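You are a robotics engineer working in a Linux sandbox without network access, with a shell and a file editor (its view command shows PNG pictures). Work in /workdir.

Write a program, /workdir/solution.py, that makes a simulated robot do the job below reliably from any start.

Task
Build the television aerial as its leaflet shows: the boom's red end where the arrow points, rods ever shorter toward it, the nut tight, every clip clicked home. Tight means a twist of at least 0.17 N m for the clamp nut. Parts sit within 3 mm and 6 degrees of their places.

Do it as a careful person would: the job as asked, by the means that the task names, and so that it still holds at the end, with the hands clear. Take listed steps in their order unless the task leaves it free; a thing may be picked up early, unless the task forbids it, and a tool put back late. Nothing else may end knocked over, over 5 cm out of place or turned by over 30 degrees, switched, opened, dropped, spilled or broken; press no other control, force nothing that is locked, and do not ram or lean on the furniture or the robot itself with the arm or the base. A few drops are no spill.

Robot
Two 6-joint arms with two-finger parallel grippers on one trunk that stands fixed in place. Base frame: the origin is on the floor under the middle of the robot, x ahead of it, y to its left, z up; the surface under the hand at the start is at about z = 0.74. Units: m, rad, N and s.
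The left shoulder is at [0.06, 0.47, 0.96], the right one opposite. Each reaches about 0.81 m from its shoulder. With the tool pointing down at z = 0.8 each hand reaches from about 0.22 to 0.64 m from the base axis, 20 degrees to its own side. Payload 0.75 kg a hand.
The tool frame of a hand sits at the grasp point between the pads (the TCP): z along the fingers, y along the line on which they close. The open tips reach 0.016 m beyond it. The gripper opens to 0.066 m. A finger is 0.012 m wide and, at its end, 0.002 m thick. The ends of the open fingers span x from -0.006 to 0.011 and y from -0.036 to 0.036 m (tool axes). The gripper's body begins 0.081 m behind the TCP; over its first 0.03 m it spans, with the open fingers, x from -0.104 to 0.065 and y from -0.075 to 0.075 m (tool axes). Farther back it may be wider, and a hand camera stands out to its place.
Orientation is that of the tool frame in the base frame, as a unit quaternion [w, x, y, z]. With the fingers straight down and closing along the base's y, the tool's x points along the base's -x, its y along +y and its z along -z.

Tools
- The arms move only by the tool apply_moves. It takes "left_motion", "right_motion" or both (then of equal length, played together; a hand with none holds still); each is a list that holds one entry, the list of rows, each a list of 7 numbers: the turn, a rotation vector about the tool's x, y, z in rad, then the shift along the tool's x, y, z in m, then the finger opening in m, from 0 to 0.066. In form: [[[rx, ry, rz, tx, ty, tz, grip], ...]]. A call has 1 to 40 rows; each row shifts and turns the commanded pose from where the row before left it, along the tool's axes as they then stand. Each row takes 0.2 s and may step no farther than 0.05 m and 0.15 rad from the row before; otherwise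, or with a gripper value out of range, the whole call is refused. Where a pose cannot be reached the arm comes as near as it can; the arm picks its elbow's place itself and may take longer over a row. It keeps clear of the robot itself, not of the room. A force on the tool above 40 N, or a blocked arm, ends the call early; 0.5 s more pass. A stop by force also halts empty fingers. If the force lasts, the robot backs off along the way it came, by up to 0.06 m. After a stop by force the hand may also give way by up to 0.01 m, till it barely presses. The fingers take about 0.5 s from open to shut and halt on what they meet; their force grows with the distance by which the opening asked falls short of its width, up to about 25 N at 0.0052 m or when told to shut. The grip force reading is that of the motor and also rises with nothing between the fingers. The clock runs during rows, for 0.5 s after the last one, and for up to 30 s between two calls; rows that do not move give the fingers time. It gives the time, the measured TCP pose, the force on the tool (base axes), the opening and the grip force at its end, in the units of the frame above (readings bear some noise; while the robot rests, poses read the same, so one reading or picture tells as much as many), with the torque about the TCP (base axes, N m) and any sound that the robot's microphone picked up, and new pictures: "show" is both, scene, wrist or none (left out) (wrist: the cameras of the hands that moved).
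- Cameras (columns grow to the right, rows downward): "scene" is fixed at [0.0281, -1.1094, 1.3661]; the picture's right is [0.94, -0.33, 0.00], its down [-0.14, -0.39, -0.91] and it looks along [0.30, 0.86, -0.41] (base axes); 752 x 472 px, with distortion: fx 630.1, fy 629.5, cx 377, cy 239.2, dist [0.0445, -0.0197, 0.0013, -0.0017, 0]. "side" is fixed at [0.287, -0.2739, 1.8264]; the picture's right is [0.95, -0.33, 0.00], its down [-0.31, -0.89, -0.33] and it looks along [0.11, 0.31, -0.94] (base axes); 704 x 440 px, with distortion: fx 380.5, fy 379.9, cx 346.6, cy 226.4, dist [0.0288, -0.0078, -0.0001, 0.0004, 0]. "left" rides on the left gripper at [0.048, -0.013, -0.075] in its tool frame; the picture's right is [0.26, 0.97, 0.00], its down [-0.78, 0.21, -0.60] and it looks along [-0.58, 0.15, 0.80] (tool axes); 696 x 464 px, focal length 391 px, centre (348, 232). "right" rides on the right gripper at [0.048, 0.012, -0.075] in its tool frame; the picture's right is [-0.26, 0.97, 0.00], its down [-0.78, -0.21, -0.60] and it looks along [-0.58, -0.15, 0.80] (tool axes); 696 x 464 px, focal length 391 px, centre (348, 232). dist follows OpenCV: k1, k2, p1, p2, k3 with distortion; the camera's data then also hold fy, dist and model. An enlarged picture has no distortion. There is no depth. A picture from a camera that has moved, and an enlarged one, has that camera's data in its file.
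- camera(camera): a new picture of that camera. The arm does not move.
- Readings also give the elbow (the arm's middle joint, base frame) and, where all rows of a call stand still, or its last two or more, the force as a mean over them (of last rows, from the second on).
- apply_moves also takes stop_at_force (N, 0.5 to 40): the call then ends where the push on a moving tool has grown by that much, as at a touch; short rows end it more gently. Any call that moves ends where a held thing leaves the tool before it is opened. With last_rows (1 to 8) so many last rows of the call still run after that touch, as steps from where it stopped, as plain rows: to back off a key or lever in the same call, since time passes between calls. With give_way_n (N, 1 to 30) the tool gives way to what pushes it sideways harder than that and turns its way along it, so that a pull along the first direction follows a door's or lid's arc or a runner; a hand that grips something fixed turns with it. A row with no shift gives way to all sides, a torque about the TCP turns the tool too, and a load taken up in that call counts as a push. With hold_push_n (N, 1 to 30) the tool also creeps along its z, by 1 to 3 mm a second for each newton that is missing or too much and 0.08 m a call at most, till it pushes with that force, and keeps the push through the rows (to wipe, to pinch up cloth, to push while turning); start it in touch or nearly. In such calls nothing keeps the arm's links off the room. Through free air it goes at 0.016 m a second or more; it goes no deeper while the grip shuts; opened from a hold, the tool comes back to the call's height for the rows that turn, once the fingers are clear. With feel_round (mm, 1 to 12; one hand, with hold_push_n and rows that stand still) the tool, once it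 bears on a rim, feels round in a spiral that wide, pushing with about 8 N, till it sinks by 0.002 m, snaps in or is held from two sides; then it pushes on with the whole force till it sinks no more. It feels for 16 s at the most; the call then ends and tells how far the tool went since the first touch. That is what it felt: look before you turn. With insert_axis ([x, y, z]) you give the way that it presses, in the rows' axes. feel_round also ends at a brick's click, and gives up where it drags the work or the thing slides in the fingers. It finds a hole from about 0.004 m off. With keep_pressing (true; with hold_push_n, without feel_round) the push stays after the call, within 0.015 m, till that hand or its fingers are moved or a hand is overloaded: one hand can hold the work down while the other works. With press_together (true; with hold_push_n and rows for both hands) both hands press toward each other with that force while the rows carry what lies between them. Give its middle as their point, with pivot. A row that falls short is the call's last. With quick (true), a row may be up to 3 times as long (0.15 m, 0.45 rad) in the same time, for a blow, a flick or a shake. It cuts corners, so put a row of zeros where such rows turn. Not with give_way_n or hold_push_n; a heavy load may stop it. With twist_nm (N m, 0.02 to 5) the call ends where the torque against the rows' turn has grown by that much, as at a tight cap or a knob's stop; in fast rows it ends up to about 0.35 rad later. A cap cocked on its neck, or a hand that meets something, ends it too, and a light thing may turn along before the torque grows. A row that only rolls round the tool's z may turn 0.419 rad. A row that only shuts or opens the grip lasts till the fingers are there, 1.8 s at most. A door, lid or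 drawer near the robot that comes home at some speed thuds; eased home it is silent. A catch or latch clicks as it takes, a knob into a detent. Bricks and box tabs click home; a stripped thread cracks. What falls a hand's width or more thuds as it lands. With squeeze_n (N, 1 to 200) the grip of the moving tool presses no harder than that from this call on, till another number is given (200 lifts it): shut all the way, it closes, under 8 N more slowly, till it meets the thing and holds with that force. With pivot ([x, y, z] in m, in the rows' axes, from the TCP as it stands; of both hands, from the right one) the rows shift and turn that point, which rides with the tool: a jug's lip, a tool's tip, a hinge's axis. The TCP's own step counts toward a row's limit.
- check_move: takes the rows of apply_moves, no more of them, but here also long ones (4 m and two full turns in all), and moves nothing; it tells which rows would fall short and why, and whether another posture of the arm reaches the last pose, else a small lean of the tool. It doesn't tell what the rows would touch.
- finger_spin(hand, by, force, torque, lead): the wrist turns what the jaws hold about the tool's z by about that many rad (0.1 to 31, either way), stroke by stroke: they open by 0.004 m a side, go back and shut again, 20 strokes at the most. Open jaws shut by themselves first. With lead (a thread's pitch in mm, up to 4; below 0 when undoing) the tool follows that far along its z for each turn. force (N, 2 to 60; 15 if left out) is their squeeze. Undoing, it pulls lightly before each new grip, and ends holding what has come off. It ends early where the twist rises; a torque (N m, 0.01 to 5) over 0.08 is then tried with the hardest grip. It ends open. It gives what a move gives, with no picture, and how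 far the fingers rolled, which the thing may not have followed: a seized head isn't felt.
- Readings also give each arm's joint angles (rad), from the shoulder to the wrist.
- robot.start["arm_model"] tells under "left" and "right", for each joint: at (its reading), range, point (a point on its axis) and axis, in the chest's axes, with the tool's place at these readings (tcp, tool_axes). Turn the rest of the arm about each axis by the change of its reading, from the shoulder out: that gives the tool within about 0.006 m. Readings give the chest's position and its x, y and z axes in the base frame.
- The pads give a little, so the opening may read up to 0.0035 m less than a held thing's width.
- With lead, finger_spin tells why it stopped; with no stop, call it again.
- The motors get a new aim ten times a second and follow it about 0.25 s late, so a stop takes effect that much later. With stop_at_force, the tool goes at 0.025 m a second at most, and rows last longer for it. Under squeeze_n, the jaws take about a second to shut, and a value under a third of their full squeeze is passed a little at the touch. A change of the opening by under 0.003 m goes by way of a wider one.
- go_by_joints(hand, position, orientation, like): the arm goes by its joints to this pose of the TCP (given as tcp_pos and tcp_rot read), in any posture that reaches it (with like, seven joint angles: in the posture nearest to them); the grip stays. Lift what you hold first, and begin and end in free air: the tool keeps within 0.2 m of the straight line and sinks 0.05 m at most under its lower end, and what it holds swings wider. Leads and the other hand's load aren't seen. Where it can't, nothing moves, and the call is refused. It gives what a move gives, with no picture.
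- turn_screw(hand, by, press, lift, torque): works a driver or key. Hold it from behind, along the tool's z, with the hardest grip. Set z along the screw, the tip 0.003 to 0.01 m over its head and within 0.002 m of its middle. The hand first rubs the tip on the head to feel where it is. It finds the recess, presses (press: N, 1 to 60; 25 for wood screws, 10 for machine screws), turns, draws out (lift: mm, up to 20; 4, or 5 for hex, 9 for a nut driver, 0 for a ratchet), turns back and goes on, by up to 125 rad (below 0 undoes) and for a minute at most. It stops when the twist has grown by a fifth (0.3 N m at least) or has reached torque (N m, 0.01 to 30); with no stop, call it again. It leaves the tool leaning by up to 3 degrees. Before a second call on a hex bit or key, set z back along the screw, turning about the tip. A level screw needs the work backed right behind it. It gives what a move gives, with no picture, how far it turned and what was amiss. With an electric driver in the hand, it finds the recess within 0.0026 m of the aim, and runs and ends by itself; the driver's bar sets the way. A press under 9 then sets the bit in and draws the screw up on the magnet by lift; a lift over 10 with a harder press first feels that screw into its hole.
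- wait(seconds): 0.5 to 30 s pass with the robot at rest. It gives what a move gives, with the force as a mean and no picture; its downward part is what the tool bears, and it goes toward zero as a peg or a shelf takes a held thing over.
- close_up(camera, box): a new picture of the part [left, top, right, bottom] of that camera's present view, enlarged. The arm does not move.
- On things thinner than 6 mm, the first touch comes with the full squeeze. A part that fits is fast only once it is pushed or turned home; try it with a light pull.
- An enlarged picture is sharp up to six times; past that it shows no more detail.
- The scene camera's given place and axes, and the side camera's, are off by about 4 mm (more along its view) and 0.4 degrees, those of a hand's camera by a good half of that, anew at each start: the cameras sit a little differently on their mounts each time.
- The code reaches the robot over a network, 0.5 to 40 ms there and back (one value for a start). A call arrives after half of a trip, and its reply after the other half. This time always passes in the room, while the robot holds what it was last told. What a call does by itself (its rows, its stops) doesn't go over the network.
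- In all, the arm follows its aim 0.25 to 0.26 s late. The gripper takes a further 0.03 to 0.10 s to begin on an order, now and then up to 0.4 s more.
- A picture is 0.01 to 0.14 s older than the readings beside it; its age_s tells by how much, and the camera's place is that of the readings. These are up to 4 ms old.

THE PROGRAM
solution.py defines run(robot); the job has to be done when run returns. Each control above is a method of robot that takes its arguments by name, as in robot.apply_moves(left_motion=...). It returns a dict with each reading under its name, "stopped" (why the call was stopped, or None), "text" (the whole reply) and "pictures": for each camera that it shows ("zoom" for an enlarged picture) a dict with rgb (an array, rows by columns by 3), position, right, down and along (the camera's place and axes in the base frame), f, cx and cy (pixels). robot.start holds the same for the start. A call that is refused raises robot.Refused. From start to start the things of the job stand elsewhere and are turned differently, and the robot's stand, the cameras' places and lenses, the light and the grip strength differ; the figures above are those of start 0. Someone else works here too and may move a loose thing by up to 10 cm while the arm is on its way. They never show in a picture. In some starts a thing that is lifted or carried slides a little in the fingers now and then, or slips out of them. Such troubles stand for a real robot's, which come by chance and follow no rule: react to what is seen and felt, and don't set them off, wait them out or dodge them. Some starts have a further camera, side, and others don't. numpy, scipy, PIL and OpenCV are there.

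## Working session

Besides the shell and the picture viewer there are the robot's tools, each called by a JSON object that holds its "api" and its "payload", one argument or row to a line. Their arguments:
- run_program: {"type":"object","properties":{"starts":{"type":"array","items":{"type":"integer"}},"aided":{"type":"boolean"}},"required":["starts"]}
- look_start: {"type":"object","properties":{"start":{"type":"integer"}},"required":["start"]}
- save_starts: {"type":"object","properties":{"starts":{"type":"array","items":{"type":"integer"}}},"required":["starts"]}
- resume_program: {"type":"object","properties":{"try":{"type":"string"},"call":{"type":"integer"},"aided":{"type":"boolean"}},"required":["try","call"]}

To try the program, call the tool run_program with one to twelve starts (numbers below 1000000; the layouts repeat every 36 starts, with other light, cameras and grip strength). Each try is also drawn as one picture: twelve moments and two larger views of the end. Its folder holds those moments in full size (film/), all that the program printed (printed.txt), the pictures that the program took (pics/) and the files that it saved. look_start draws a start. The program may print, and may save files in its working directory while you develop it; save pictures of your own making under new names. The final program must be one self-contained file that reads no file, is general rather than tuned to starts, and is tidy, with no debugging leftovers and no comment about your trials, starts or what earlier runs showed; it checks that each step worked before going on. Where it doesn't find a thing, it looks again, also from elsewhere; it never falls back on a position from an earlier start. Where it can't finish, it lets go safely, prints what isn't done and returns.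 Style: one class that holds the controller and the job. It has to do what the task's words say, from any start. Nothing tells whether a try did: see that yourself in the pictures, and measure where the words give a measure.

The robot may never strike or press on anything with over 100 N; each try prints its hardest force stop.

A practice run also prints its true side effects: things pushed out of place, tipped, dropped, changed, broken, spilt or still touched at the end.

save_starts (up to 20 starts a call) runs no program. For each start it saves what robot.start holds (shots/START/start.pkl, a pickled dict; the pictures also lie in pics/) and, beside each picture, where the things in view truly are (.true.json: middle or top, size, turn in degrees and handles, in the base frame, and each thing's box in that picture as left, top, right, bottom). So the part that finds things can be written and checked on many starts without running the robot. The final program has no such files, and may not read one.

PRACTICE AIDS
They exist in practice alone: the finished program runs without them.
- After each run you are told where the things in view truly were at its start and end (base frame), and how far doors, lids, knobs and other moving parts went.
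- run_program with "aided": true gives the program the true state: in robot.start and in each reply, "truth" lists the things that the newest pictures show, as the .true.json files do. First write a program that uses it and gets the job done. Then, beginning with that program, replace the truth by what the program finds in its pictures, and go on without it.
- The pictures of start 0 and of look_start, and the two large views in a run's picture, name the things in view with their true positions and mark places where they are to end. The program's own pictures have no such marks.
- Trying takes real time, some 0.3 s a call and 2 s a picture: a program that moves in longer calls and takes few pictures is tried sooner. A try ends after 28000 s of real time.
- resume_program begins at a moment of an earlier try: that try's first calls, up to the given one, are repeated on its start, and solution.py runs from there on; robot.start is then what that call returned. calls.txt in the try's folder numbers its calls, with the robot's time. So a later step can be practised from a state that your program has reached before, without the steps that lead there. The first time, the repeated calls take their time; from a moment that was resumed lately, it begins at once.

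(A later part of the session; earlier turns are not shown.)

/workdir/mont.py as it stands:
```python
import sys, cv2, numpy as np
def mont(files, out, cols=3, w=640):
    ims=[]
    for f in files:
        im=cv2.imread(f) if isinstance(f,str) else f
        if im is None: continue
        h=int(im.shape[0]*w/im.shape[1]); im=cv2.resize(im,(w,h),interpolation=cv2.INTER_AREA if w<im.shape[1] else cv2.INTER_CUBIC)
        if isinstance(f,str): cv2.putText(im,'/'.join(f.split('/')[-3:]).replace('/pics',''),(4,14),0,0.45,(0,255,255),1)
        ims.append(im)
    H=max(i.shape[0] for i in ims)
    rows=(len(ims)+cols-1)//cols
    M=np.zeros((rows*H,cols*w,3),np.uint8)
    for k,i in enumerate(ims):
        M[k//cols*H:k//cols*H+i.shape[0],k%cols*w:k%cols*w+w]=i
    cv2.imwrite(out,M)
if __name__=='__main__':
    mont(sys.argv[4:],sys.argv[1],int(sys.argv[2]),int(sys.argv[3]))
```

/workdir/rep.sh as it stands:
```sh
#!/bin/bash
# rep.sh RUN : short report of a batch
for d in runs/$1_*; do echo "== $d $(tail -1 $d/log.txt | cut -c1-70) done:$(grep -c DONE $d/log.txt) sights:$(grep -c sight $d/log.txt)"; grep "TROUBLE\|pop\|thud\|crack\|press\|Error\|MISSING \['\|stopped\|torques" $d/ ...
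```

{"api": "run_program", "payload": {
  "starts": [33,34,35,42,44,46,52,54]
}}

```text
start 33: the program ran to its end; ended at 1169 s after 565 calls; force stops 0; side effects: none; picture: runs/052_start33/film.png
truly, at the start (base frame, m): aerial foot middle [0.488, -0.029, 0.784], turned -8.0 degrees; aerial boom middle [0.32, 0.011, 0.763], turned -92.0 degrees; washer middle [0.339, -0.341, 0.757], turned -92.0 degrees; balun board middle [0.431, -0.174, 0.748], turned 29.0 degrees; clamp nut middle [0.48, -0.213, 0.748], turned -160.0 degrees; gain knob middle [0.333, -0.43, 0.756], turned -111.0 degrees; brown director middle [0.38, 0.441, 0.756], turned 6.0 degrees; red director middle [0.653, 0.322, 0.75], turned 163.0 degrees; orange director middle [0.479, 0.171, 0.75], turned 42.0 degrees; yellow director middle [0.287, 0.42, 0.75], turned -1.0 degrees; green director middle [0.618, 0.126, 0.75], turned 23.0 degrees; blue director middle [0.596, 0.351, 0.758], turned 4.0 degrees; purple director middle [0.399, 0.156, 0.75], turned 1.0 degrees; grey director middle [0.506, 0.391, 0.758], turned -19.0 degrees; folded dipole middle [0.504, -0.348, 0.758], turned -2.0 degrees; dipole cover middle [0.401, -0.276, 0.758], turned -15.0 degrees
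truly, at the end (base frame, m): aerial foot middle [0.426, -0.094, 0.784], turned 90.0 degrees; aerial boom middle [0.426, -0.091, 0.807], turned 90.0 degrees; balun board middle [0.426, -0.232, 0.827], turned -90.0 degrees; clamp nut middle [0.426, -0.094, 0.824], turned 114.0 degrees; gain knob middle [0.466, -0.094, 0.773], turned 87.0 degrees; brown director middle [0.426, -0.186, 0.817], turned -90.0 degrees; red director middle [0.426, -0.141, 0.817], turned -90.0 degrees; orange director middle [0.426, -0.052, 0.817], turned -90.0 degrees; yellow director middle [0.426, -0.019, 0.817], turned 90.0 degrees; green director middle [0.427, 0.014, 0.817], turned 90.0 degrees; blue director middle [0.427, 0.047, 0.817], turned 90.0 degrees; purple director middle [0.427, 0.08, 0.817], turned 90.0 degrees; grey director middle [0.427, 0.113, 0.817], turned -90.0 degrees; folded dipole middle [0.425, -0.232, 0.816], turned 90.0 degrees; dipole cover middle [0.425, -0.232, 0.83], turned 90.0 degrees; reflector bracket middle [0.637, -0.082, 0.775], turned -108.0 degrees
Trouble: no arm can get at the bracket
Trouble: no arm can get at the bracket
Trouble: no arm can get at the bracket
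Trouble: no arm can get at the bracket
Trouble: no arm can get at the bracket
Trouble: no arm can get at the bracket
Trouble: no arm can get at the bracket
Trouble: no arm can get at the bracket
Trouble: no arm can get at the bracket
Trouble: no arm can get at the bracket
Not done: fitting the bracket, fitting the low reflector, fitting the high reflector
troubles 10

start 34: the program ran to its end; ended at 888 s after 413 calls; force stops 0; side effects: none; picture: runs/052_start34/film.png
truly, at the start (base frame, m): aerial foot middle [0.51, -0.047, 0.784], turned 6.0 degrees; aerial boom middle [0.349, 0.023, 0.763], turned -92.0 degrees; washer middle [0.335, -0.328, 0.757], turned -90.0 degrees; balun board middle [0.509, -0.294, 0.756], turned 88.0 degrees; clamp nut middle [0.383, -0.287, 0.756], turned -86.0 degrees; gain knob middle [0.411, -0.41, 0.756], turned -115.0 degrees; brown director middle [0.519, 0.356, 0.758], turned 1.0 degrees; red director middle [0.671, 0.275, 0.75], turned 98.0 degrees; orange director middle [0.509, 0.155, 0.75], turned -79.0 degrees; yellow director middle [0.273, 0.445, 0.746], turned 179.0 degrees; green director middle [0.36, 0.266, 0.758], turned -90.0 degrees; blue director middle [0.617, 0.415, 0.754], turned -36.0 degrees; purple director middle [0.359, 0.352, 0.758], turned 1.0 degrees; grey director middle [0.462, 0.219, 0.75], turned 110.0 degrees; folded dipole middle [0.475, -0.422, 0.756], turned -170.0 degrees; dipole cover middle [0.56, -0.162, 0.75], turned 152.0 degrees
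truly, at the end (base frame, m): aerial foot middle [0.447, -0.134, 0.784], turned 88.0 degrees; aerial boom middle [0.447, -0.131, 0.807], turned 88.0 degrees; balun board middle [0.293, -0.147, 0.748], turned 177.0 degrees; clamp nut middle [0.447, -0.134, 0.824], turned 148.0 degrees; gain knob middle [0.487, -0.135, 0.773], turned 95.0 degrees; brown director middle [0.445, -0.226, 0.817], turned -92.0 degrees; red director middle [0.446, -0.181, 0.817], turned -92.0 degrees; orange director middle [0.448, -0.092, 0.817], turned 88.0 degrees; yellow director middle [0.349, 0.018, 0.754], turned -101.0 degrees; green director middle [0.36, 0.266, 0.758], turned -90.0 degrees; blue director middle [0.617, 0.415, 0.754], turned -34.0 degrees; purple director middle [0.359, 0.352, 0.758], turned 1.0 degrees; grey director middle [0.462, 0.219, 0.75], turned 110.0 degrees; folded dipole middle [0.475, -0.422, 0.756], turned -170.0 degrees; dipole cover middle [0.56, -0.162, 0.75], turned 152.0 degrees; reflector bracket middle [0.354, -0.38, 0.783], turned 27.0 degrees
Trouble: the yellow director lies another way round
Trouble: the yellow director lies another way round
Trouble: the yellow director lies another way round
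Trouble: the yellow director lies another way round
Trouble: the yellow director lies another way round
Trouble: the yellow director lies another way round
Trouble: the yellow director lies another way round
Trouble: the yellow director lies another way round
Trouble: the yellow director lies another way round
Trouble: the yellow director lies another way round
Not done: fitting the yellow director, fitting the green director, fitting the blue director, fitting the purple director, fitting the grey director, fitting the dipole, fitting the balun, fitting the cover, fitting the bracket, fitting the low reflector, fitting the high reflector
troubles 10

start 35: the program ran to its end; ended at 1268 s after 648 calls; force stops 0; side effects: none; picture: runs/052_start35/film.png
truly, at the start (base frame, m): aerial foot middle [0.514, -0.011, 0.784], turned -1.0 degrees; aerial boom middle [0.33, 0.007, 0.763], turned -90.0 degrees; washer middle [0.335, -0.328, 0.757], turned -90.0 degrees; balun board middle [0.496, -0.111, 0.748], turned 179.0 degrees; clamp nut middle [0.392, -0.019, 0.748], turned 14.0 degrees; gain knob middle [0.284, -0.182, 0.748], turned -1.0 degrees; brown director middle [0.477, 0.398, 0.758], turned 26.0 degrees; red director middle [0.497, 0.188, 0.75], turned -73.0 degrees; orange director middle [0.6, 0.348, 0.758], turned 0.0 degrees; yellow director middle [0.32, 0.348, 0.758], turned 0.0 degrees; green director middle [0.55, 0.118, 0.75], turned -88.0 degrees; blue director middle [0.672, 0.398, 0.75], turned -11.0 degrees; purple director middle [0.401, 0.386, 0.758], turned -3.0 degrees; grey director middle [0.64, 0.203, 0.75], turned -46.0 degrees; folded dipole middle [0.492, -0.393, 0.758], turned 19.0 degrees; dipole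 cover middle [0.398, -0.122, 0.75], turned 83.0 degrees
truly, at the end (base frame, m): aerial foot middle [0.426, -0.125, 0.784], turned 89.0 degrees; aerial boom middle [0.426, -0.122, 0.807], turned 89.0 degrees; balun board middle [0.424, -0.263, 0.827], turned -90.0 degrees; clamp nut middle [0.426, -0.125, 0.824], turned -48.0 degrees; gain knob middle [0.466, -0.125, 0.773], turned -171.0 degrees; brown director middle [0.424, -0.217, 0.817], turned 89.0 degrees; red director middle [0.425, -0.172, 0.817], turned 89.0 degrees; orange director middle [0.426, -0.083, 0.817], turned -91.0 degrees; yellow director middle [0.427, -0.05, 0.817], turned -91.0 degrees; green director middle [0.427, -0.017, 0.817], turned -91.0 degrees; blue director middle [0.428, 0.016, 0.817], turned 89.0 degrees; purple director middle [0.428, 0.049, 0.817], turned -91.0 degrees; grey director middle [0.429, 0.082, 0.817], turned 89.0 degrees; folded dipole middle [0.424, -0.263, 0.816], turned 89.0 degrees; dipole cover middle [0.424, -0.263, 0.83], turned 89.0 degrees; reflector bracket middle [0.423, -0.32, 0.842], turned 89.0 degrees
Trouble: the foot is not where it was
Trouble: the arm was stopped: stopped in row 4 (right hand): the held thing left the tool; the commanded pose is now the measured one
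Trouble: the boom has slipped out of the fingers
Trouble: the arm was stopped: stopped in row 2 (right hand): the held thing left the tool; the commanded pose is now the measured one
The aerial is built.
troubles 4

start 42: the program ran to its end; ended at 1108 s after 624 calls; force stops 0; side effects: none; picture: runs/052_start42/film.png
truly, at the start (base frame, m): aerial foot middle [0.543, -0.106, 0.784], turned -22.0 degrees; aerial boom middle [0.313, -0.094, 0.763], turned -85.0 degrees; washer middle [0.335, -0.428, 0.757], turned -90.0 degrees; balun board middle [0.387, -0.535, 0.752], turned -22.0 degrees; clamp nut middle [0.396, -0.305, 0.748], turned -106.0 degrees; gain knob middle [0.466, -0.344, 0.756], turned -40.0 degrees; brown director middle [0.394, 0.153, 0.756], turned 8.0 degrees; red director middle [0.357, 0.355, 0.746], turned -81.0 degrees; orange director middle [0.576, 0.23, 0.758], turned -21.0 degrees; yellow director middle [0.524, 0.087, 0.75], turned 119.0 degrees; green director middle [0.685, 0.193, 0.75], turned -94.0 degrees; blue director middle [0.494, 0.306, 0.758], turned 24.0 degrees; purple director middle [0.647, 0.29, 0.746], turned 171.0 degrees; grey director middle [0.444, 0.251, 0.758], turned 1.0 degrees; folded dipole middle [0.454, -0.543, 0.75], turned 9.0 degrees; dipole cover middle [0.461, -0.283, 0.75], turned 171.0 degrees
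truly, at the end (base frame, m): aerial foot middle [0.424, -0.095, 0.784], turned 85.0 degrees; aerial boom middle [0.424, -0.093, 0.807], turned 85.0 degrees; washer middle [0.424, -0.096, 0.816], turned 175.0 degrees; balun board middle [0.412, -0.233, 0.827], turned -95.0 degrees; clamp nut middle [0.424, -0.095, 0.824], turned -118.0 degrees; gain knob middle [0.463, -0.099, 0.773], turned 95.0 degrees; brown director middle [0.415, -0.188, 0.817], turned 85.0 degrees; red director middle [0.419, -0.143, 0.817], turned -95.0 degrees; orange director middle [0.427, -0.054, 0.817], turned 85.0 degrees; yellow director middle [0.43, -0.021, 0.817], turned 85.0 degrees; green director middle [0.433, 0.012, 0.817], turned -94.0 degrees; blue director middle [0.435, 0.045, 0.817], turned 85.0 degrees; purple director middle [0.438, 0.077, 0.817], turned 85.0 degrees; grey director middle [0.441, 0.11, 0.817], turned 85.0 degrees; folded dipole middle [0.411, -0.233, 0.816], turned 85.0 degrees; dipole cover middle [0.411, -0.233, 0.83], turned -95.0 degrees
The aerial is built.
troubles 0

start 44: the program ran to its end; ended at 1088 s after 586 calls; force stops 0; side effects: none; picture: runs/052_start44/film.png
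truly, at the start (base frame, m): aerial foot middle [0.573, -0.188, 0.784], turned 52.0 degrees; aerial boom middle [0.271, -0.075, 0.747], turned -91.0 degrees; washer middle [0.335, -0.478, 0.757], turned -90.0 degrees; balun board middle [0.671, -0.333, 0.748], turned 173.0 degrees; clamp nut middle [0.304, -0.377, 0.752], turned -3.0 degrees; gain knob middle [0.34, -0.576, 0.752], turned -12.0 degrees; brown director middle [0.519, 0.263, 0.758], turned 121.0 degrees; red director middle [0.388, 0.147, 0.758], turned -59.0 degrees; orange director middle [0.413, 0.009, 0.75], turned 26.0 degrees; yellow director middle [0.354, 0.285, 0.757], turned -166.0 degrees; green director middle [0.562, 0.039, 0.75], turned -166.0 degrees; blue director middle [0.701, 0.21, 0.75], turned 76.0 degrees; purple director middle [0.507, 0.037, 0.75], turned 11.0 degrees; grey director middle [0.637, 0.039, 0.75], turned -178.0 degrees; folded dipole middle [0.409, -0.33, 0.75], turned 173.0 degrees; dipole cover middle [0.488, -0.582, 0.756], turned 35.0 degrees
truly, at the end (base frame, m): aerial foot middle [0.395, -0.054, 0.784], turned 95.0 degrees; aerial boom middle [0.395, -0.052, 0.807], turned 95.0 degrees; balun board middle [0.407, -0.192, 0.827], turned -85.0 degrees; clamp nut middle [0.395, -0.054, 0.824], turned -138.0 degrees; gain knob middle [0.435, -0.051, 0.773], turned 110.0 degrees; brown director middle [0.404, -0.147, 0.817], turned -84.0 degrees; red director middle [0.399, -0.102, 0.817], turned -85.0 degrees; orange director middle [0.391, -0.013, 0.817], turned -84.0 degrees; yellow director middle [0.388, 0.02, 0.817], turned 95.0 degrees; green director middle [0.385, 0.053, 0.817], turned -84.0 degrees; blue director middle [0.382, 0.085, 0.817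], turned 95.0 degrees; purple director middle [0.378, 0.118, 0.817], turned -85.0 degrees; grey director middle [0.375, 0.151, 0.817], turned 95.0 degrees; folded dipole middle [0.408, -0.192, 0.816], turned 95.0 degrees; dipole cover middle [0.408, -0.192, 0.83], turned 95.0 degrees; reflector bracket middle [0.413, -0.249, 0.842], turned 95.0 degrees
solution.py:1257: RuntimeWarning: invalid value encountered in scalar divide
  votes += facing * np.clip((0.9 - middle.min() / np.median(rim)) / 0.07, -1, 1)
Trouble: the foot is not where it was
The aerial is built.
troubles 1

start 46: the program ran to its end; ended at 1111 s after 572 calls; force stops 0; side effects: none; picture: runs/052_start46/film.png
truly, at the start (base frame, m): aerial foot middle [0.545, -0.074, 0.784], turned 3.0 degrees; aerial boom middle [0.361, -0.08, 0.757], turned -86.0 degrees; washer middle [0.335, -0.428, 0.757], turned -90.0 degrees; balun board middle [0.482, -0.197, 0.748], turned -44.0 degrees; clamp nut middle [0.456, -0.317, 0.748], turned 94.0 degrees; gain knob middle [0.444, -0.255, 0.748], turned 137.0 degrees; brown director middle [0.495, 0.075, 0.75], turned -139.0 degrees; red director middle [0.592, 0.239, 0.758], turned 1.0 degrees; orange director middle [0.712, 0.237, 0.75], turned 141.0 degrees; yellow director middle [0.318, 0.251, 0.758], turned -1.0 degrees; green director middle [0.478, 0.248, 0.758], turned -1.0 degrees; blue director middle [0.613, 0.35, 0.746], turned -86.0 degrees; purple director middle [0.352, 0.311, 0.758], turned 4.0 degrees; grey director middle [0.402, 0.31, 0.758], turned 17.0 degrees; folded dipole middle [0.5, -0.428, 0.758], turned 0.0 degrees; dipole cover middle [0.4, -0.535, 0.755], turned 5.0 degrees
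truly, at the end (base frame, m): aerial foot middle [0.422, -0.106, 0.784], turned 89.0 degrees; aerial boom middle [0.422, -0.103, 0.807], turned 89.0 degrees; balun board middle [0.418, -0.243, 0.827], turned -91.0 degrees; clamp nut middle [0.422, -0.106, 0.824], turned -14.0 degrees; gain knob middle [0.461, -0.107, 0.773], turned -31.0 degrees; brown director middle [0.419, -0.197, 0.817], turned 88.0 degrees; red director middle [0.421, -0.152, 0.817], turned -91.0 degrees; orange director middle [0.423, -0.064, 0.817], turned -91.0 degrees; yellow director middle [0.424, -0.031, 0.817], turned -91.0 degrees; green director middle [0.425, 0.002, 0.817], turned 89.0 degrees; blue director middle [0.426, 0.035, 0.817], turned 88.0 degrees; purple director middle [0.426, 0.068, 0.817], turned -92.0 degrees; grey director middle [0.427, 0.101, 0.817], turned -91.0 degrees; folded dipole middle [0.418, -0.243, 0.816], turned -91.0 degrees; dipole cover middle [0.418, -0.243, 0.83], turned -92.0 degrees; reflector bracket middle [0.417, -0.3, 0.842], turned 89.0 degrees
Trouble: the balun is not where it was
The aerial is built.
troubles 1

start 52: the program ran to its end; ended at 1213 s after 683 calls; force stops 0; side effects: none; picture: runs/052_start52/film.png
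truly, at the start (base frame, m): aerial foot middle [0.487, -0.053, 0.784], turned 14.0 degrees; aerial boom middle [0.329, -0.045, 0.763], turned -92.0 degrees; washer middle [0.335, -0.378, 0.757], turned -90.0 degrees; balun board middle [0.558, -0.367, 0.756], turned 73.0 degrees; clamp nut middle [0.397, -0.437, 0.756], turned -177.0 degrees; gain knob middle [0.393, -0.263, 0.748], turned -52.0 degrees; brown director middle [0.52, 0.298, 0.758], turned 0.0 degrees; red director middle [0.422, 0.352, 0.758], turned -164.0 degrees; orange director middle [0.691, 0.28, 0.75], turned -33.0 degrees; yellow director middle [0.4, 0.119, 0.75], turned -1.0 degrees; green director middle [0.362, 0.395, 0.756], turned -14.0 degrees; blue director middle [0.555, 0.229, 0.758], turned -175.0 degrees; purple director middle [0.313, 0.395, 0.755], turned -178.0 degrees; grey director middle [0.566, 0.137, 0.75], turned -84.0 degrees; folded dipole middle [0.489, -0.232, 0.75], turned 18.0 degrees; dipole cover middle [0.406, -0.205, 0.75], turned -180.0 degrees
truly, at the end (base frame, m): aerial foot middle [0.434, -0.111, 0.784], turned 93.0 degrees; aerial boom middle [0.434, -0.107, 0.807], turned 92.0 degrees; balun board middle [0.439, -0.247, 0.827], turned 92.0 degrees; clamp nut middle [0.434, -0.111, 0.824], turned 49.0 degrees; gain knob middle [0.474, -0.109, 0.773], turned -161.0 degrees; brown director middle [0.437, -0.202, 0.817], turned -88.0 degrees; red director middle [0.436, -0.157, 0.817], turned -88.0 degrees; orange director middle [0.433, -0.068, 0.817], turned -88.0 degrees; yellow director middle [0.431, -0.035, 0.817], turned 92.0 degrees; green director middle [0.43, -0.002, 0.817], turned -88.0 degrees; blue director middle [0.429, 0.031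, 0.817], turned -88.0 degrees; purple director middle [0.428, 0.064, 0.817], turned 92.0 degrees; grey director middle [0.427, 0.097, 0.817], turned -88.0 degrees; folded dipole middle [0.439, -0.248, 0.816], turned 92.0 degrees; dipole cover middle [0.439, -0.248, 0.83], turned -88.0 degrees; reflector bracket middle [0.441, -0.305, 0.842], turned 92.0 degrees
Trouble: the boom has slipped out of the fingers
Trouble: the arm was stopped: stopped in row 1 (right hand): the held thing left the tool; the commanded pose is now the measured one
Trouble: the fingers did not close on the dipole
The aerial is built.
troubles 3

start 54: the program ran to its end; ended at 1037 s after 582 calls; force stops 0; side effects: none; picture: runs/052_start54/film.png
truly, at the start (base frame, m): aerial foot middle [0.482, -0.253, 0.784], turned 8.0 degrees; aerial boom middle [0.315, -0.104, 0.763], turned -95.0 degrees; washer middle [0.333, -0.437, 0.757], turned -90.0 degrees; balun board middle [0.289, -0.475, 0.755], turned 34.0 degrees; clamp nut middle [0.306, -0.398, 0.756], turned 46.0 degrees; gain knob middle [0.36, -0.523, 0.756], turned -38.0 degrees; brown director middle [0.353, 0.234, 0.758], turned 4.0 degrees; red director middle [0.69, 0.259, 0.75], turned -92.0 degrees; orange director middle [0.452, 0.05, 0.75], turned -80.0 degrees; yellow director middle [0.32, 0.32, 0.758], turned 1.0 degrees; green director middle [0.577, 0.341, 0.75], turned -108.0 degrees; blue director middle [0.642, 0.171, 0.75], turned -126.0 degrees; purple director middle [0.405, 0.301, 0.758], turned -175.0 degrees; grey director middle [0.467, -0.074, 0.75], turned -67.0 degrees; folded dipole middle [0.498, -0.439, 0.758], turned 0.0 degrees; dipole cover middle [0.434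, -0.456, 0.758], turned -165.0 degrees
truly, at the end (base frame, m): aerial foot middle [0.417, -0.081, 0.784], turned 87.0 degrees; aerial boom middle [0.418, -0.078, 0.807], turned 87.0 degrees; balun board middle [0.41, -0.218, 0.827], turned -93.0 degrees; clamp nut middle [0.417, -0.081, 0.824], turned -83.0 degrees; gain knob middle [0.457, -0.083, 0.773], turned -174.0 degrees; brown director middle [0.413, -0.173, 0.817], turned -93.0 degrees; red director middle [0.415, -0.128, 0.817], turned -93.0 degrees; orange director middle [0.42, -0.039, 0.817], turned 87.0 degrees; yellow director middle [0.421, -0.006, 0.817], turned -93.0 degrees; green director middle [0.423, 0.027, 0.817], turned -93.0 degrees; blue director middle [0.425, 0.06, 0.817], turned -93.0 degrees; purple director middle [0.426, 0.093, 0.817], turned 87.0 degrees; grey director middle [0.428, 0.126, 0.817], turned 87.0 degrees; folded dipole middle [0.411, -0.219, 0.816], turned 87.0 degrees; dipole cover middle [0.411, -0.219, 0.83], turned 87.0 degrees; reflector bracket middle [0.408, -0.276, 0.842], turned 87.0 degrees
The aerial is built.
troubles 0
```

```bash
cd /workdir; ./rep.sh 052 8; grep -n "yellow\|rolls" runs/052_start34/log.txt | cut -c1-170 | head -70
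```

```text
== runs/052_start33 [1168.6 c566] SAVED end real 1608 cpu 147 MB 507 done:15 sights:69
[528.9 c250] torques [-9.1  1.  22.  30.  38.1 32.  32.  33.  39.9 37.9 36.  41. ] 0.376
[984.5 c519] TROUBLE no arm can get at the bracket
[1000.1 c524] TROUBLE no arm can get at the bracket
[1020.1 c529] TROUBLE no arm can get at the bracket
[1039.6 c534] TROUBLE no arm can get at the bracket
[1059.2 c539] TROUBLE no arm can get at the bracket
[1079.2 c544] TROUBLE no arm can get at the bracket
[1098.3 c549] TROUBLE no arm can get at the bracket
== runs/052_start34 [888.2 c414] SAVED end real 1316 cpu 90 MB 519 done:7 sights:50
[521.5 c257] torques [ 8.8  8.7 14.8 18.9 24.8 26.8 28.8 29.9 33.9 33.9 32.9 30.9 30.9 33.1 35.9 41.9 42.9] 0.369
[786.1 c394] TROUBLE the yellow director lies another way round
[794.4 c396] TROUBLE the yellow director lies another way round
[807.5 c398] TROUBLE the yellow director lies another way round
[815.9 c400] TROUBLE the yellow director lies another way round
[829.0 c402] TROUBLE the yellow director lies another way round
[837.4 c404] TROUBLE the yellow director lies another way round
[850.7 c406] TROUBLE the yellow director lies another way round
== runs/052_start35 [1268.1 c649] SAVED end real 1658 cpu 104 MB 495 done:18 sights:81
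[189.5 c71] TROUBLE the foot is not where it was
[239.0 c86]    ROBOT ['stopped in row 4 (right hand): the held thing left the tool; the commanded pose is now the measured one']
[239.0 c86] TROUBLE the arm was stopped: stopped in row 4 (right hand): the held thing left the tool; the commanded pose is now the measured one
[346.9 c139] TROUBLE the boom has slipped out of the fingers
[347.6 c140]    ROBOT ['stopped in row 2 (right hand): the held thing left the tool; the commanded pose is now the measured one']
[347.6 c140] TROUBLE the arm was stopped: stopped in row 2 (right hand): the held thing left the tool; the commanded pose is now the measured one
[702.2 c296] torques [15.  24.  27.  27.9 30.  29.  21.2 30.  33.  33.  39.  35.  43. ] 0.366
== runs/052_start42 [1108.1 c625] SAVED end real 1598 cpu 93 MB 486 done:18 sights:104
[490.0 c221] torques [ 2.  11.  16.1 24.  20.1 25.1 23.1 21.1 21.1 28.1 28.1 30.  29.1 34.1 33.1 35.1 36.2 36.2 38.1 42.1] 0.375
[777.6 c411]    ROBOT ['heard: pop']
== runs/052_start44 [1088.2 c587] SAVED end real 1494 cpu 83 MB 528 done:18 sights:89
[217.5 c85] TROUBLE the foot is not where it was
[583.9 c266] torques [16.  21.  24.1 28.8 27.8 26.9 26.9 30.9 37.9 32.9 33.9 36.9 35.9 39.9 39.9] 0.373
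== runs/052_start46 [1110.6 c573] SAVED end real 1549 cpu 98 MB 487 done:18 sights:77
[104.5 c31] TROUBLE the balun is not where it was
[553.7 c241] torques [24.8 27.7 30.1 28.7 36.1 39.1 39.1 37.7] 0.361
== runs/052_start52 [1212.8 c684] SAVED end real 1799 cpu 108 MB 494 done:18 sights:110
[195.9 c81] TROUBLE the boom has slipped out of the fingers
[196.7 c82]    ROBOT ['stopped in row 1 (right hand): the held thing left the tool; the commanded pose is now the measured one']
[196.7 c82] TROUBLE the arm was stopped: stopped in row 1 (right hand): the held thing left the tool; the commanded pose is now the measured one
[555.0 c264] torques [30.8 21.3 26.4 19.3 18.3 23.  16.5  4.8  4.2  4.5 -5.3 -0.6 20.7 26.4 26.5 31.6 33.1 26.8 39.2 29.5 38.6 39.7 35.4] 0.365
[904.2 c480] press purple director 7 8
[970.1 c521] TROUBLE the fingers did not close on the dipole
== runs/052_start54 [1037.4 c583] SAVED end real 1497 cpu 81 MB 566 done:18 sights:88
[537.5 c278] torques [22.  20.  16.  16.  17.  11.9  3.   7.  12.  19.  20.  26.9 22.1 29.  30.  30.9 30.  33.  34.  33.  40.  33.  36.9 34.  35.  40.
21:[39.9 c15]  f17 find yellow director v [0, 26] 0.62 of 104 [0.]
251:[539.2 c264]    rolls 130 109
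262:[570.3 c278]    rolls 112 68.1
287:[606.8 c298]    rolls 109 73.5
300:[636.7 c313]    rolls 123 88.8
343:[678.2 c346]    rolls 122 73.1
355:[708.8 c361]    rolls 94.8 74.1
375:[734.5 c377] shift yellow director left 61.8 [348.4  26.9 753.6] 82.7
376:[747.0 c379]  f196 track yellow director v [144] 0.64 of 148 [ 0.6  0.3 -0.5 -0.8  0.6  3.1]
377:[748.4 c380]  f197 track yellow director v [144, 145] 0.63 of 218 [-0.1  0.7 -0.7  2.1  0.8  1. ]
378:[748.4 c380]    rolls 179 116
380:[751.8 c382] gripped yellow director 4.5 6 28.9
382:[753.3 c383]  f198 hold yellow director v [146] 0.56 of 283 [ 0.   0.3 -0.5  8.2 15.9  2.1]
383:[764.4 c386]  f199 hold yellow director v [147] 0.48 of 279 [-0.2 -0.1  0.3  0.6  2.6 -0.8]
384:[770.0 c391]  f200 track yellow director v [148] 0.57 of 140 [-0.1  0.8  0.8  0.9  0.1  6.5]
386:[770.0 c391] shift yellow director right 15.2 [ 363.2 -273.8  748.2] 118
387:[784.5 c393]  f201 track yellow director v [149] 0.62 of 192 [-0.7  3.  -1.   1.8  1.2 -4. ]
388:[786.1 c394]  f202 track yellow director v [149, 150] 0.59 of 139 [0.2 0.1 0.6 0.4 1.6 1. ]
389:[786.1 c394]    rolls 97.8 140
390:[786.1 c394] TROUBLE the yellow director lies another way round
392:[786.1 c394] seat yellow director right 1.69 [ 12.5  -0.9 -99.2]
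393:[793.0 c395]  f203 track yellow director v [151] 0.55 of 133 [-0.6 -1.6  1.5 -2.9 -2.2 -1.3]
394:[794.4 c396]  f204 track yellow director v [151, 152] 0.60 of 180 [-0.1  0.3  0.8 -0.5  1.   3.5]
395:[794.4 c396]    rolls 143 213
396:[794.4 c396] TROUBLE the yellow director lies another way round
398:[794.4 c396] shift yellow director right 15.1 [ 363.2 -273.8  748.2] 118
399:[805.9 c397]  f205 track yellow director v [153] 0.64 of 189 [-0.1  1.3 -0.8  1.8 -0.9 -0.9]
400:[807.5 c398]  f206 track yellow director v [153, 154] 0.63 of 134 [ 0.3  0.3 -0.   0.6 -0.4  0.5]
401:[807.5 c398]    rolls 98.8 145
402:[807.5 c398] TROUBLE the yellow director lies another way round
404:[807.5 c398] seat yellow director right 1.68 [ 12.5  -0.9 -99.2]
405:[814.5 c399]  f207 track yellow director v [155] 0.55 of 134 [-0.4 -2.2  1.6 -3.1  0.3 -1.8]
406:[815.9 c400]  f208 track yellow director v [155, 156] 0.58 of 178 [ 0.1 -0.1 -0.2 -0.5  0.7  1.6]
407:[815.9 c400]    rolls 136 213
408:[815.9 c400] TROUBLE the yellow director lies another way round
410:[815.9 c400] shift yellow director right 15.3 [ 363.2 -273.8  748.2] 118
411:[827.7 c401]  f209 track yellow director v [157] 0.64 of 187 [-0.3  0.5 -2.   2.  -0.7  0.8]
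412:[829.0 c402]  f210 track yellow director v [157, 158] 0.60 of 131 [ 0.6  1.8  0.6  1.2 -0.8 -1.2]
413:[829.0 c402]    rolls 101 139
414:[829.0 c402] TROUBLE the yellow director lies another way round
416:[829.0 c402] seat yellow director right 1.8 [ 12.5  -0.9 -99.2]
417:[836.0 c403]  f211 track yellow director v [159] 0.54 of 134 [-0.6 -1.3  2.2 -3.9  0.2 -2.8]
418:[837.4 c404]  f212 track yellow director v [159, 160] 0.56 of 183 [ 0.4 -0.1  0.1 -0.3  0.6  3.6]
419:[837.4 c404]    rolls 138 213
420:[837.4 c404] TROUBLE the yellow director lies another way round
422:[837.4 c404] shift yellow director right 15.1 [ 363.2 -273.8  748.2] 118
423:[849.1 c405]  f213 track yellow director v [161] 0.65 of 187 [-0.1  1.  -1.   1.4 -1.5 -0.4]
424:[850.7 c406]  f214 track yellow director v [161, 162] 0.61 of 135 [ 0.5  0.3  0.   1.1  0.1 -0.9]
425:[850.7 c406]    rolls 96.7 142
426:[850.7 c406] TROUBLE the yellow director lies another way round
428:[850.7 c406] seat yellow director right 1.69 [ 12.5  -0.9 -99.2]
429:[857.7 c407]  f215 track yellow director v [163] 0.55 of 135 [-0.7 -1.9  1.7 -3.4 -0.3  0.3]
430:[859.0 c408]  f216 track yellow director v [163, 164] 0.59 of 182 [ 0.4  0.4  0.5 -0.7  1.1  2.2]
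431:[859.0 c408]    rolls 140 216
432:[859.0 c408] TROUBLE the yellow director lies another way round
434:[859.0 c408] shift yellow director right 15.2 [ 363.2 -273.8  748.2] 118
435:[870.8 c409]  f217 track yellow director v [165] 0.64 of 189 [-0.1  1.3 -1.4  2.2 -0.7 -2.7]
436:[872.4 c410]  f218 track yellow director v [165, 166] 0.62 of 126 [ 0.6  0.4  0.5  0.8 -1.2 -0.3]
437:[872.4 c410]    rolls 96.1 139
438:[872.4 c410] TROUBLE the yellow director lies another way round
440:[872.4 c410] seat yellow director right 1.72 [ 12.5  -0.9 -99.2]
441:[879.3 c411]  f219 track yellow director v [167] 0.53 of 133 [-0.6 -2.   1.9 -4.2  0.3 -0.6]
442:[880.7 c412]  f220 track yellow director v [167, 168] 0.57 of 179 [ 0.1  0.4  0.7 -0.2  0.5  4.6]
443:[880.7 c412]    rolls 136 207
444:[880.7 c412] TROUBLE the yellow director lies another way round
```

```bash
cd /workdir && grep -n "bracket\|shift\|TROUBLE" runs/052_start33/log.txt | cut -c1-170 | head -50; cat why.py; cat off.py
```

```text
10:[39.7 c15]  f6 find bracket v [21, 6] 0.62 of 145 [0.]
28:[39.7 c15] shift high reflector right 1.66 [ 378.2 -387.1  743.8] -91.9
41:[100.8 c30] shift cover right 0.697 [ 331.4 -285.5  743.8] -91.9
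53:[126.4 c44] shift balun right 1.5 [ 379.8 -337.1  743.8] -1.87
64:[149.9 c57] shift foot right 2.57 [425.  -90.  735.8] 90
240:[533.4 c254] shift red director left 5.93 [314.6 -34.8 743.8] 178
287:[600.2 c295] shift brown director left 0.934 [315.4  -9.8 743.8] 178
322:[659.0 c326] shift orange director left 1.28 [317.   40.2 743.8] -1.87
562:[984.5 c519] TROUBLE no arm can get at the bracket
564:[1000.1 c524]  f279 find bracket v [202, 200] 0.57 of 205 [0.]
565:[1000.1 c524] TROUBLE no arm can get at the bracket
567:[1020.1 c529]  f280 find bracket v [207, 205] 0.56 of 204 [0.]
568:[1020.1 c529] TROUBLE no arm can get at the bracket
570:[1039.6 c534]  f281 find bracket v [212, 210] 0.56 of 206 [0.]
571:[1039.6 c534] TROUBLE no arm can get at the bracket
573:[1059.2 c539]  f282 find bracket v [217, 215] 0.57 of 204 [0.]
574:[1059.2 c539] TROUBLE no arm can get at the bracket
576:[1079.2 c544]  f283 find bracket v [220, 221] 0.55 of 118 [0.]
577:[1079.2 c544] TROUBLE no arm can get at the bracket
579:[1098.3 c549]  f284 find bracket v [227, 225] 0.53 of 210 [0.]
580:[1098.3 c549] TROUBLE no arm can get at the bracket
582:[1117.4 c554]  f285 find bracket v [232, 230] 0.56 of 206 [0.]
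583:[1117.4 c554] TROUBLE no arm can get at the bracket
585:[1136.4 c559]  f286 find bracket v [237, 235] 0.56 of 206 [0.]
586:[1136.4 c559] TROUBLE no arm can get at the bracket
588:[1156.4 c564]  f287 find bracket v [242, 240] 0.55 of 202 [0.]
589:[1156.4 c564] TROUBLE no arm can get at the bracket
from off import *
def why(B,n):
    k=B.parts[n]; B.level(k); g=B.pickups(k); print(n,k.pose[:3,3]*1e3,np.degrees(tilt(k.pose)),'table',B.table,'pickups',len(g.cost),g.cost[:3])
    oth=B.bodies(k)
    for i in range(min(len(g.cost),6)):
        gr=pick(g,i); t=k.pose@gr.tool
        print('  ',B.approach(k,gr,oth),'self',B.hand_gap(t,gr.width+.004,[(k.shape,k.pose)])*1e3,'closed',B.hand_gap(t,gr.width-.002,oth)*1e3,[(m,round(B.way_in(t,gr.width+.007,[(o.shape,o.pose)])*1e3,1)) for m,o in {**B.parts,**B.fixtures}.items() if o is not k and o.pose is not None and B.way_in(t,gr.width+.007,[(o.shape,o.pose)])<.003][:4])
    s=B.seats(k,B.parts['foot'].pose); c=B.strain(s,g); print('   seat min',c.min() if c.size else None)
if __name__=='__main__':
    B=builder(sys.argv[1],sys.argv[2]); why(B,sys.argv[3])
    k=B.parts[sys.argv[3]]; g=B.pickups(k); oth=B.bodies(k)
    if len(sys.argv)>4:
        c=[(i,B.approach(k,pick(g,i),oth)[0]+g.cost[i]) for i in range(len(g.cost))]; print('finite',[(i,round(x,1)) for i,x in c if x<99][:30])
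    p=B.route(k); p=p[1] if isinstance(p,tuple) else p; print('route',p.cost,p.arm.hand,p.rest is None,(k.pose@p.grip.tool)[:3,:3],p.opening)
"""offline helper: load dev views, states and fits.  python3 off.py RUN f1 f2 ... draws fits (vN = plain view) to tmp/m.png"""
import pickle, numpy as np, cv2, sys, glob, time, os
import lib; from lib import *
from mont import mont
np.set_printoptions(precision=2, suppress=True, linewidth=200)
class Off(AerialBuilder):
    def say(self,*a): print(*[('%.3g' % x if isinstance(x, float) else x) for x in a])
    def note(self,what,part,found,step): print(what,part.name,found.met.round(),found.shown.round(),step*1e3)
def rundir(run): return run if os.path.isdir(str(run)) else sorted(glob.glob(f'/workdir/runs/{run}*'))[0]
def builder(run,state=None):
    run=rundir(run); B=Off.__new__(Off); B.parts=make_parts(); B.fixtures=make_fixtures(); B.run=run
    S=pickle.load(open(f'{run}/states/{state}.pkl' if state else f'{run}/state.pkl','rb'))
    for n,d in S.pop('parts').items(): vars(B.parts[n]).update(d)
    for n,p in S.pop('fixtures',{}).items(): B.fixtures[n].pose=p if isinstance(p,np.ndarray) else None
    vars(B).update(S)
    for a in B.arms.values(): a.held=B.parts[a.held] if a.held else None
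    return B
def load(B,n):
    d=pickle.load(open(f'{B.run}/views/{n:03d}.pkl','rb')); arm=B.arms[d['hand']]
    arm.joints,arm.width=d['joints'],d['width']
    rgb=cv2.imread(f'{B.run}/views/{n:03d}.png')[...,::-1].copy()
    v=B.view_of(arm,dict(rgb=rgb,f=d['f'],cx=d['centre'][0]+.5,cy=d['centre'][1]+.5)); v.n=n
    return v
def draw(B,v,bodies,occ=(),g=.8,scale=1,im=None,col=(0,255,0)):
    if im is None:
        im=(255*(v.rgb[...,::-1]/255.)**g).astype(np.uint8).copy()
        if scale!=1: im=cv2.resize(im,None,fx=scale,fy=scale,interpolation=cv2.INTER_CUBIC)
    for sh,po in bodies:
        o=B.outline(sh,po,v,5/scale); o=pick(o,~B.hidden(v,o.world,list(bodies)+list(occ)+v.blockers))
        for p,r in zip((o.pixels+.5)*scale-.5,o.rim): cv2.circle(im,tuple(int(x) for x in np.round(p*16)),10,col if r else (255,255,0),-1,cv2.LINE_AA,4)
    return im
def getfit(B,k):
    what,name,poses,last,found=pickle.load(open(f'{B.run}/fits/{k}.pkl','rb'))
    for n,(p,f) in poses.items(): B.parts[n].pose,B.parts[n].fitting=p,f
    part=B.parts[name]; return what,part,last,found
def showfit(B,k,scale=1,crop=False):
    what,part,last,found=getfit(B,k); v=load(B,last[1][-1])
    if part.pose is None: part.pose=found.pose
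    im=draw(B,v,[(B.whole_shape(part),found.seen[-1])],B.bodies(*B.family(part)),scale=scale)
    if crop:
        c=(B.project(v,apply(v.tool,[0.003,0,.015]) if what=='hold' or len(B.family(part))>1 else apply(found.seen[-1],part.shape.centre))*scale).astype(int)
        im=cv2.getRectSubPix(im,(696,464),(float(c[0]),float(c[1])))
    cv2.putText(im,f'f{k} {what} {part.name} v{v.n} {found.met[-1]:.0f}/{found.shown[-1]:.0f}',(4,16),0,.55,(0,255,255),2); return im
if __name__=='__main__':
    B=builder(sys.argv[1]); ims=[]
    for a in sys.argv[2:]:
        ims.append(f'{B.run}/views/{int(a[1:]):03d}.png' if a[0]=='v' else showfit(B,int(a[1:]),3,True) if a[0]=='z' else showfit(B,int(a.lstrip('f'))))
    mont(ims,'tmp/m.png',2 if len(ims)<5 else 3,696 if len(ims)<5 else 600)
```

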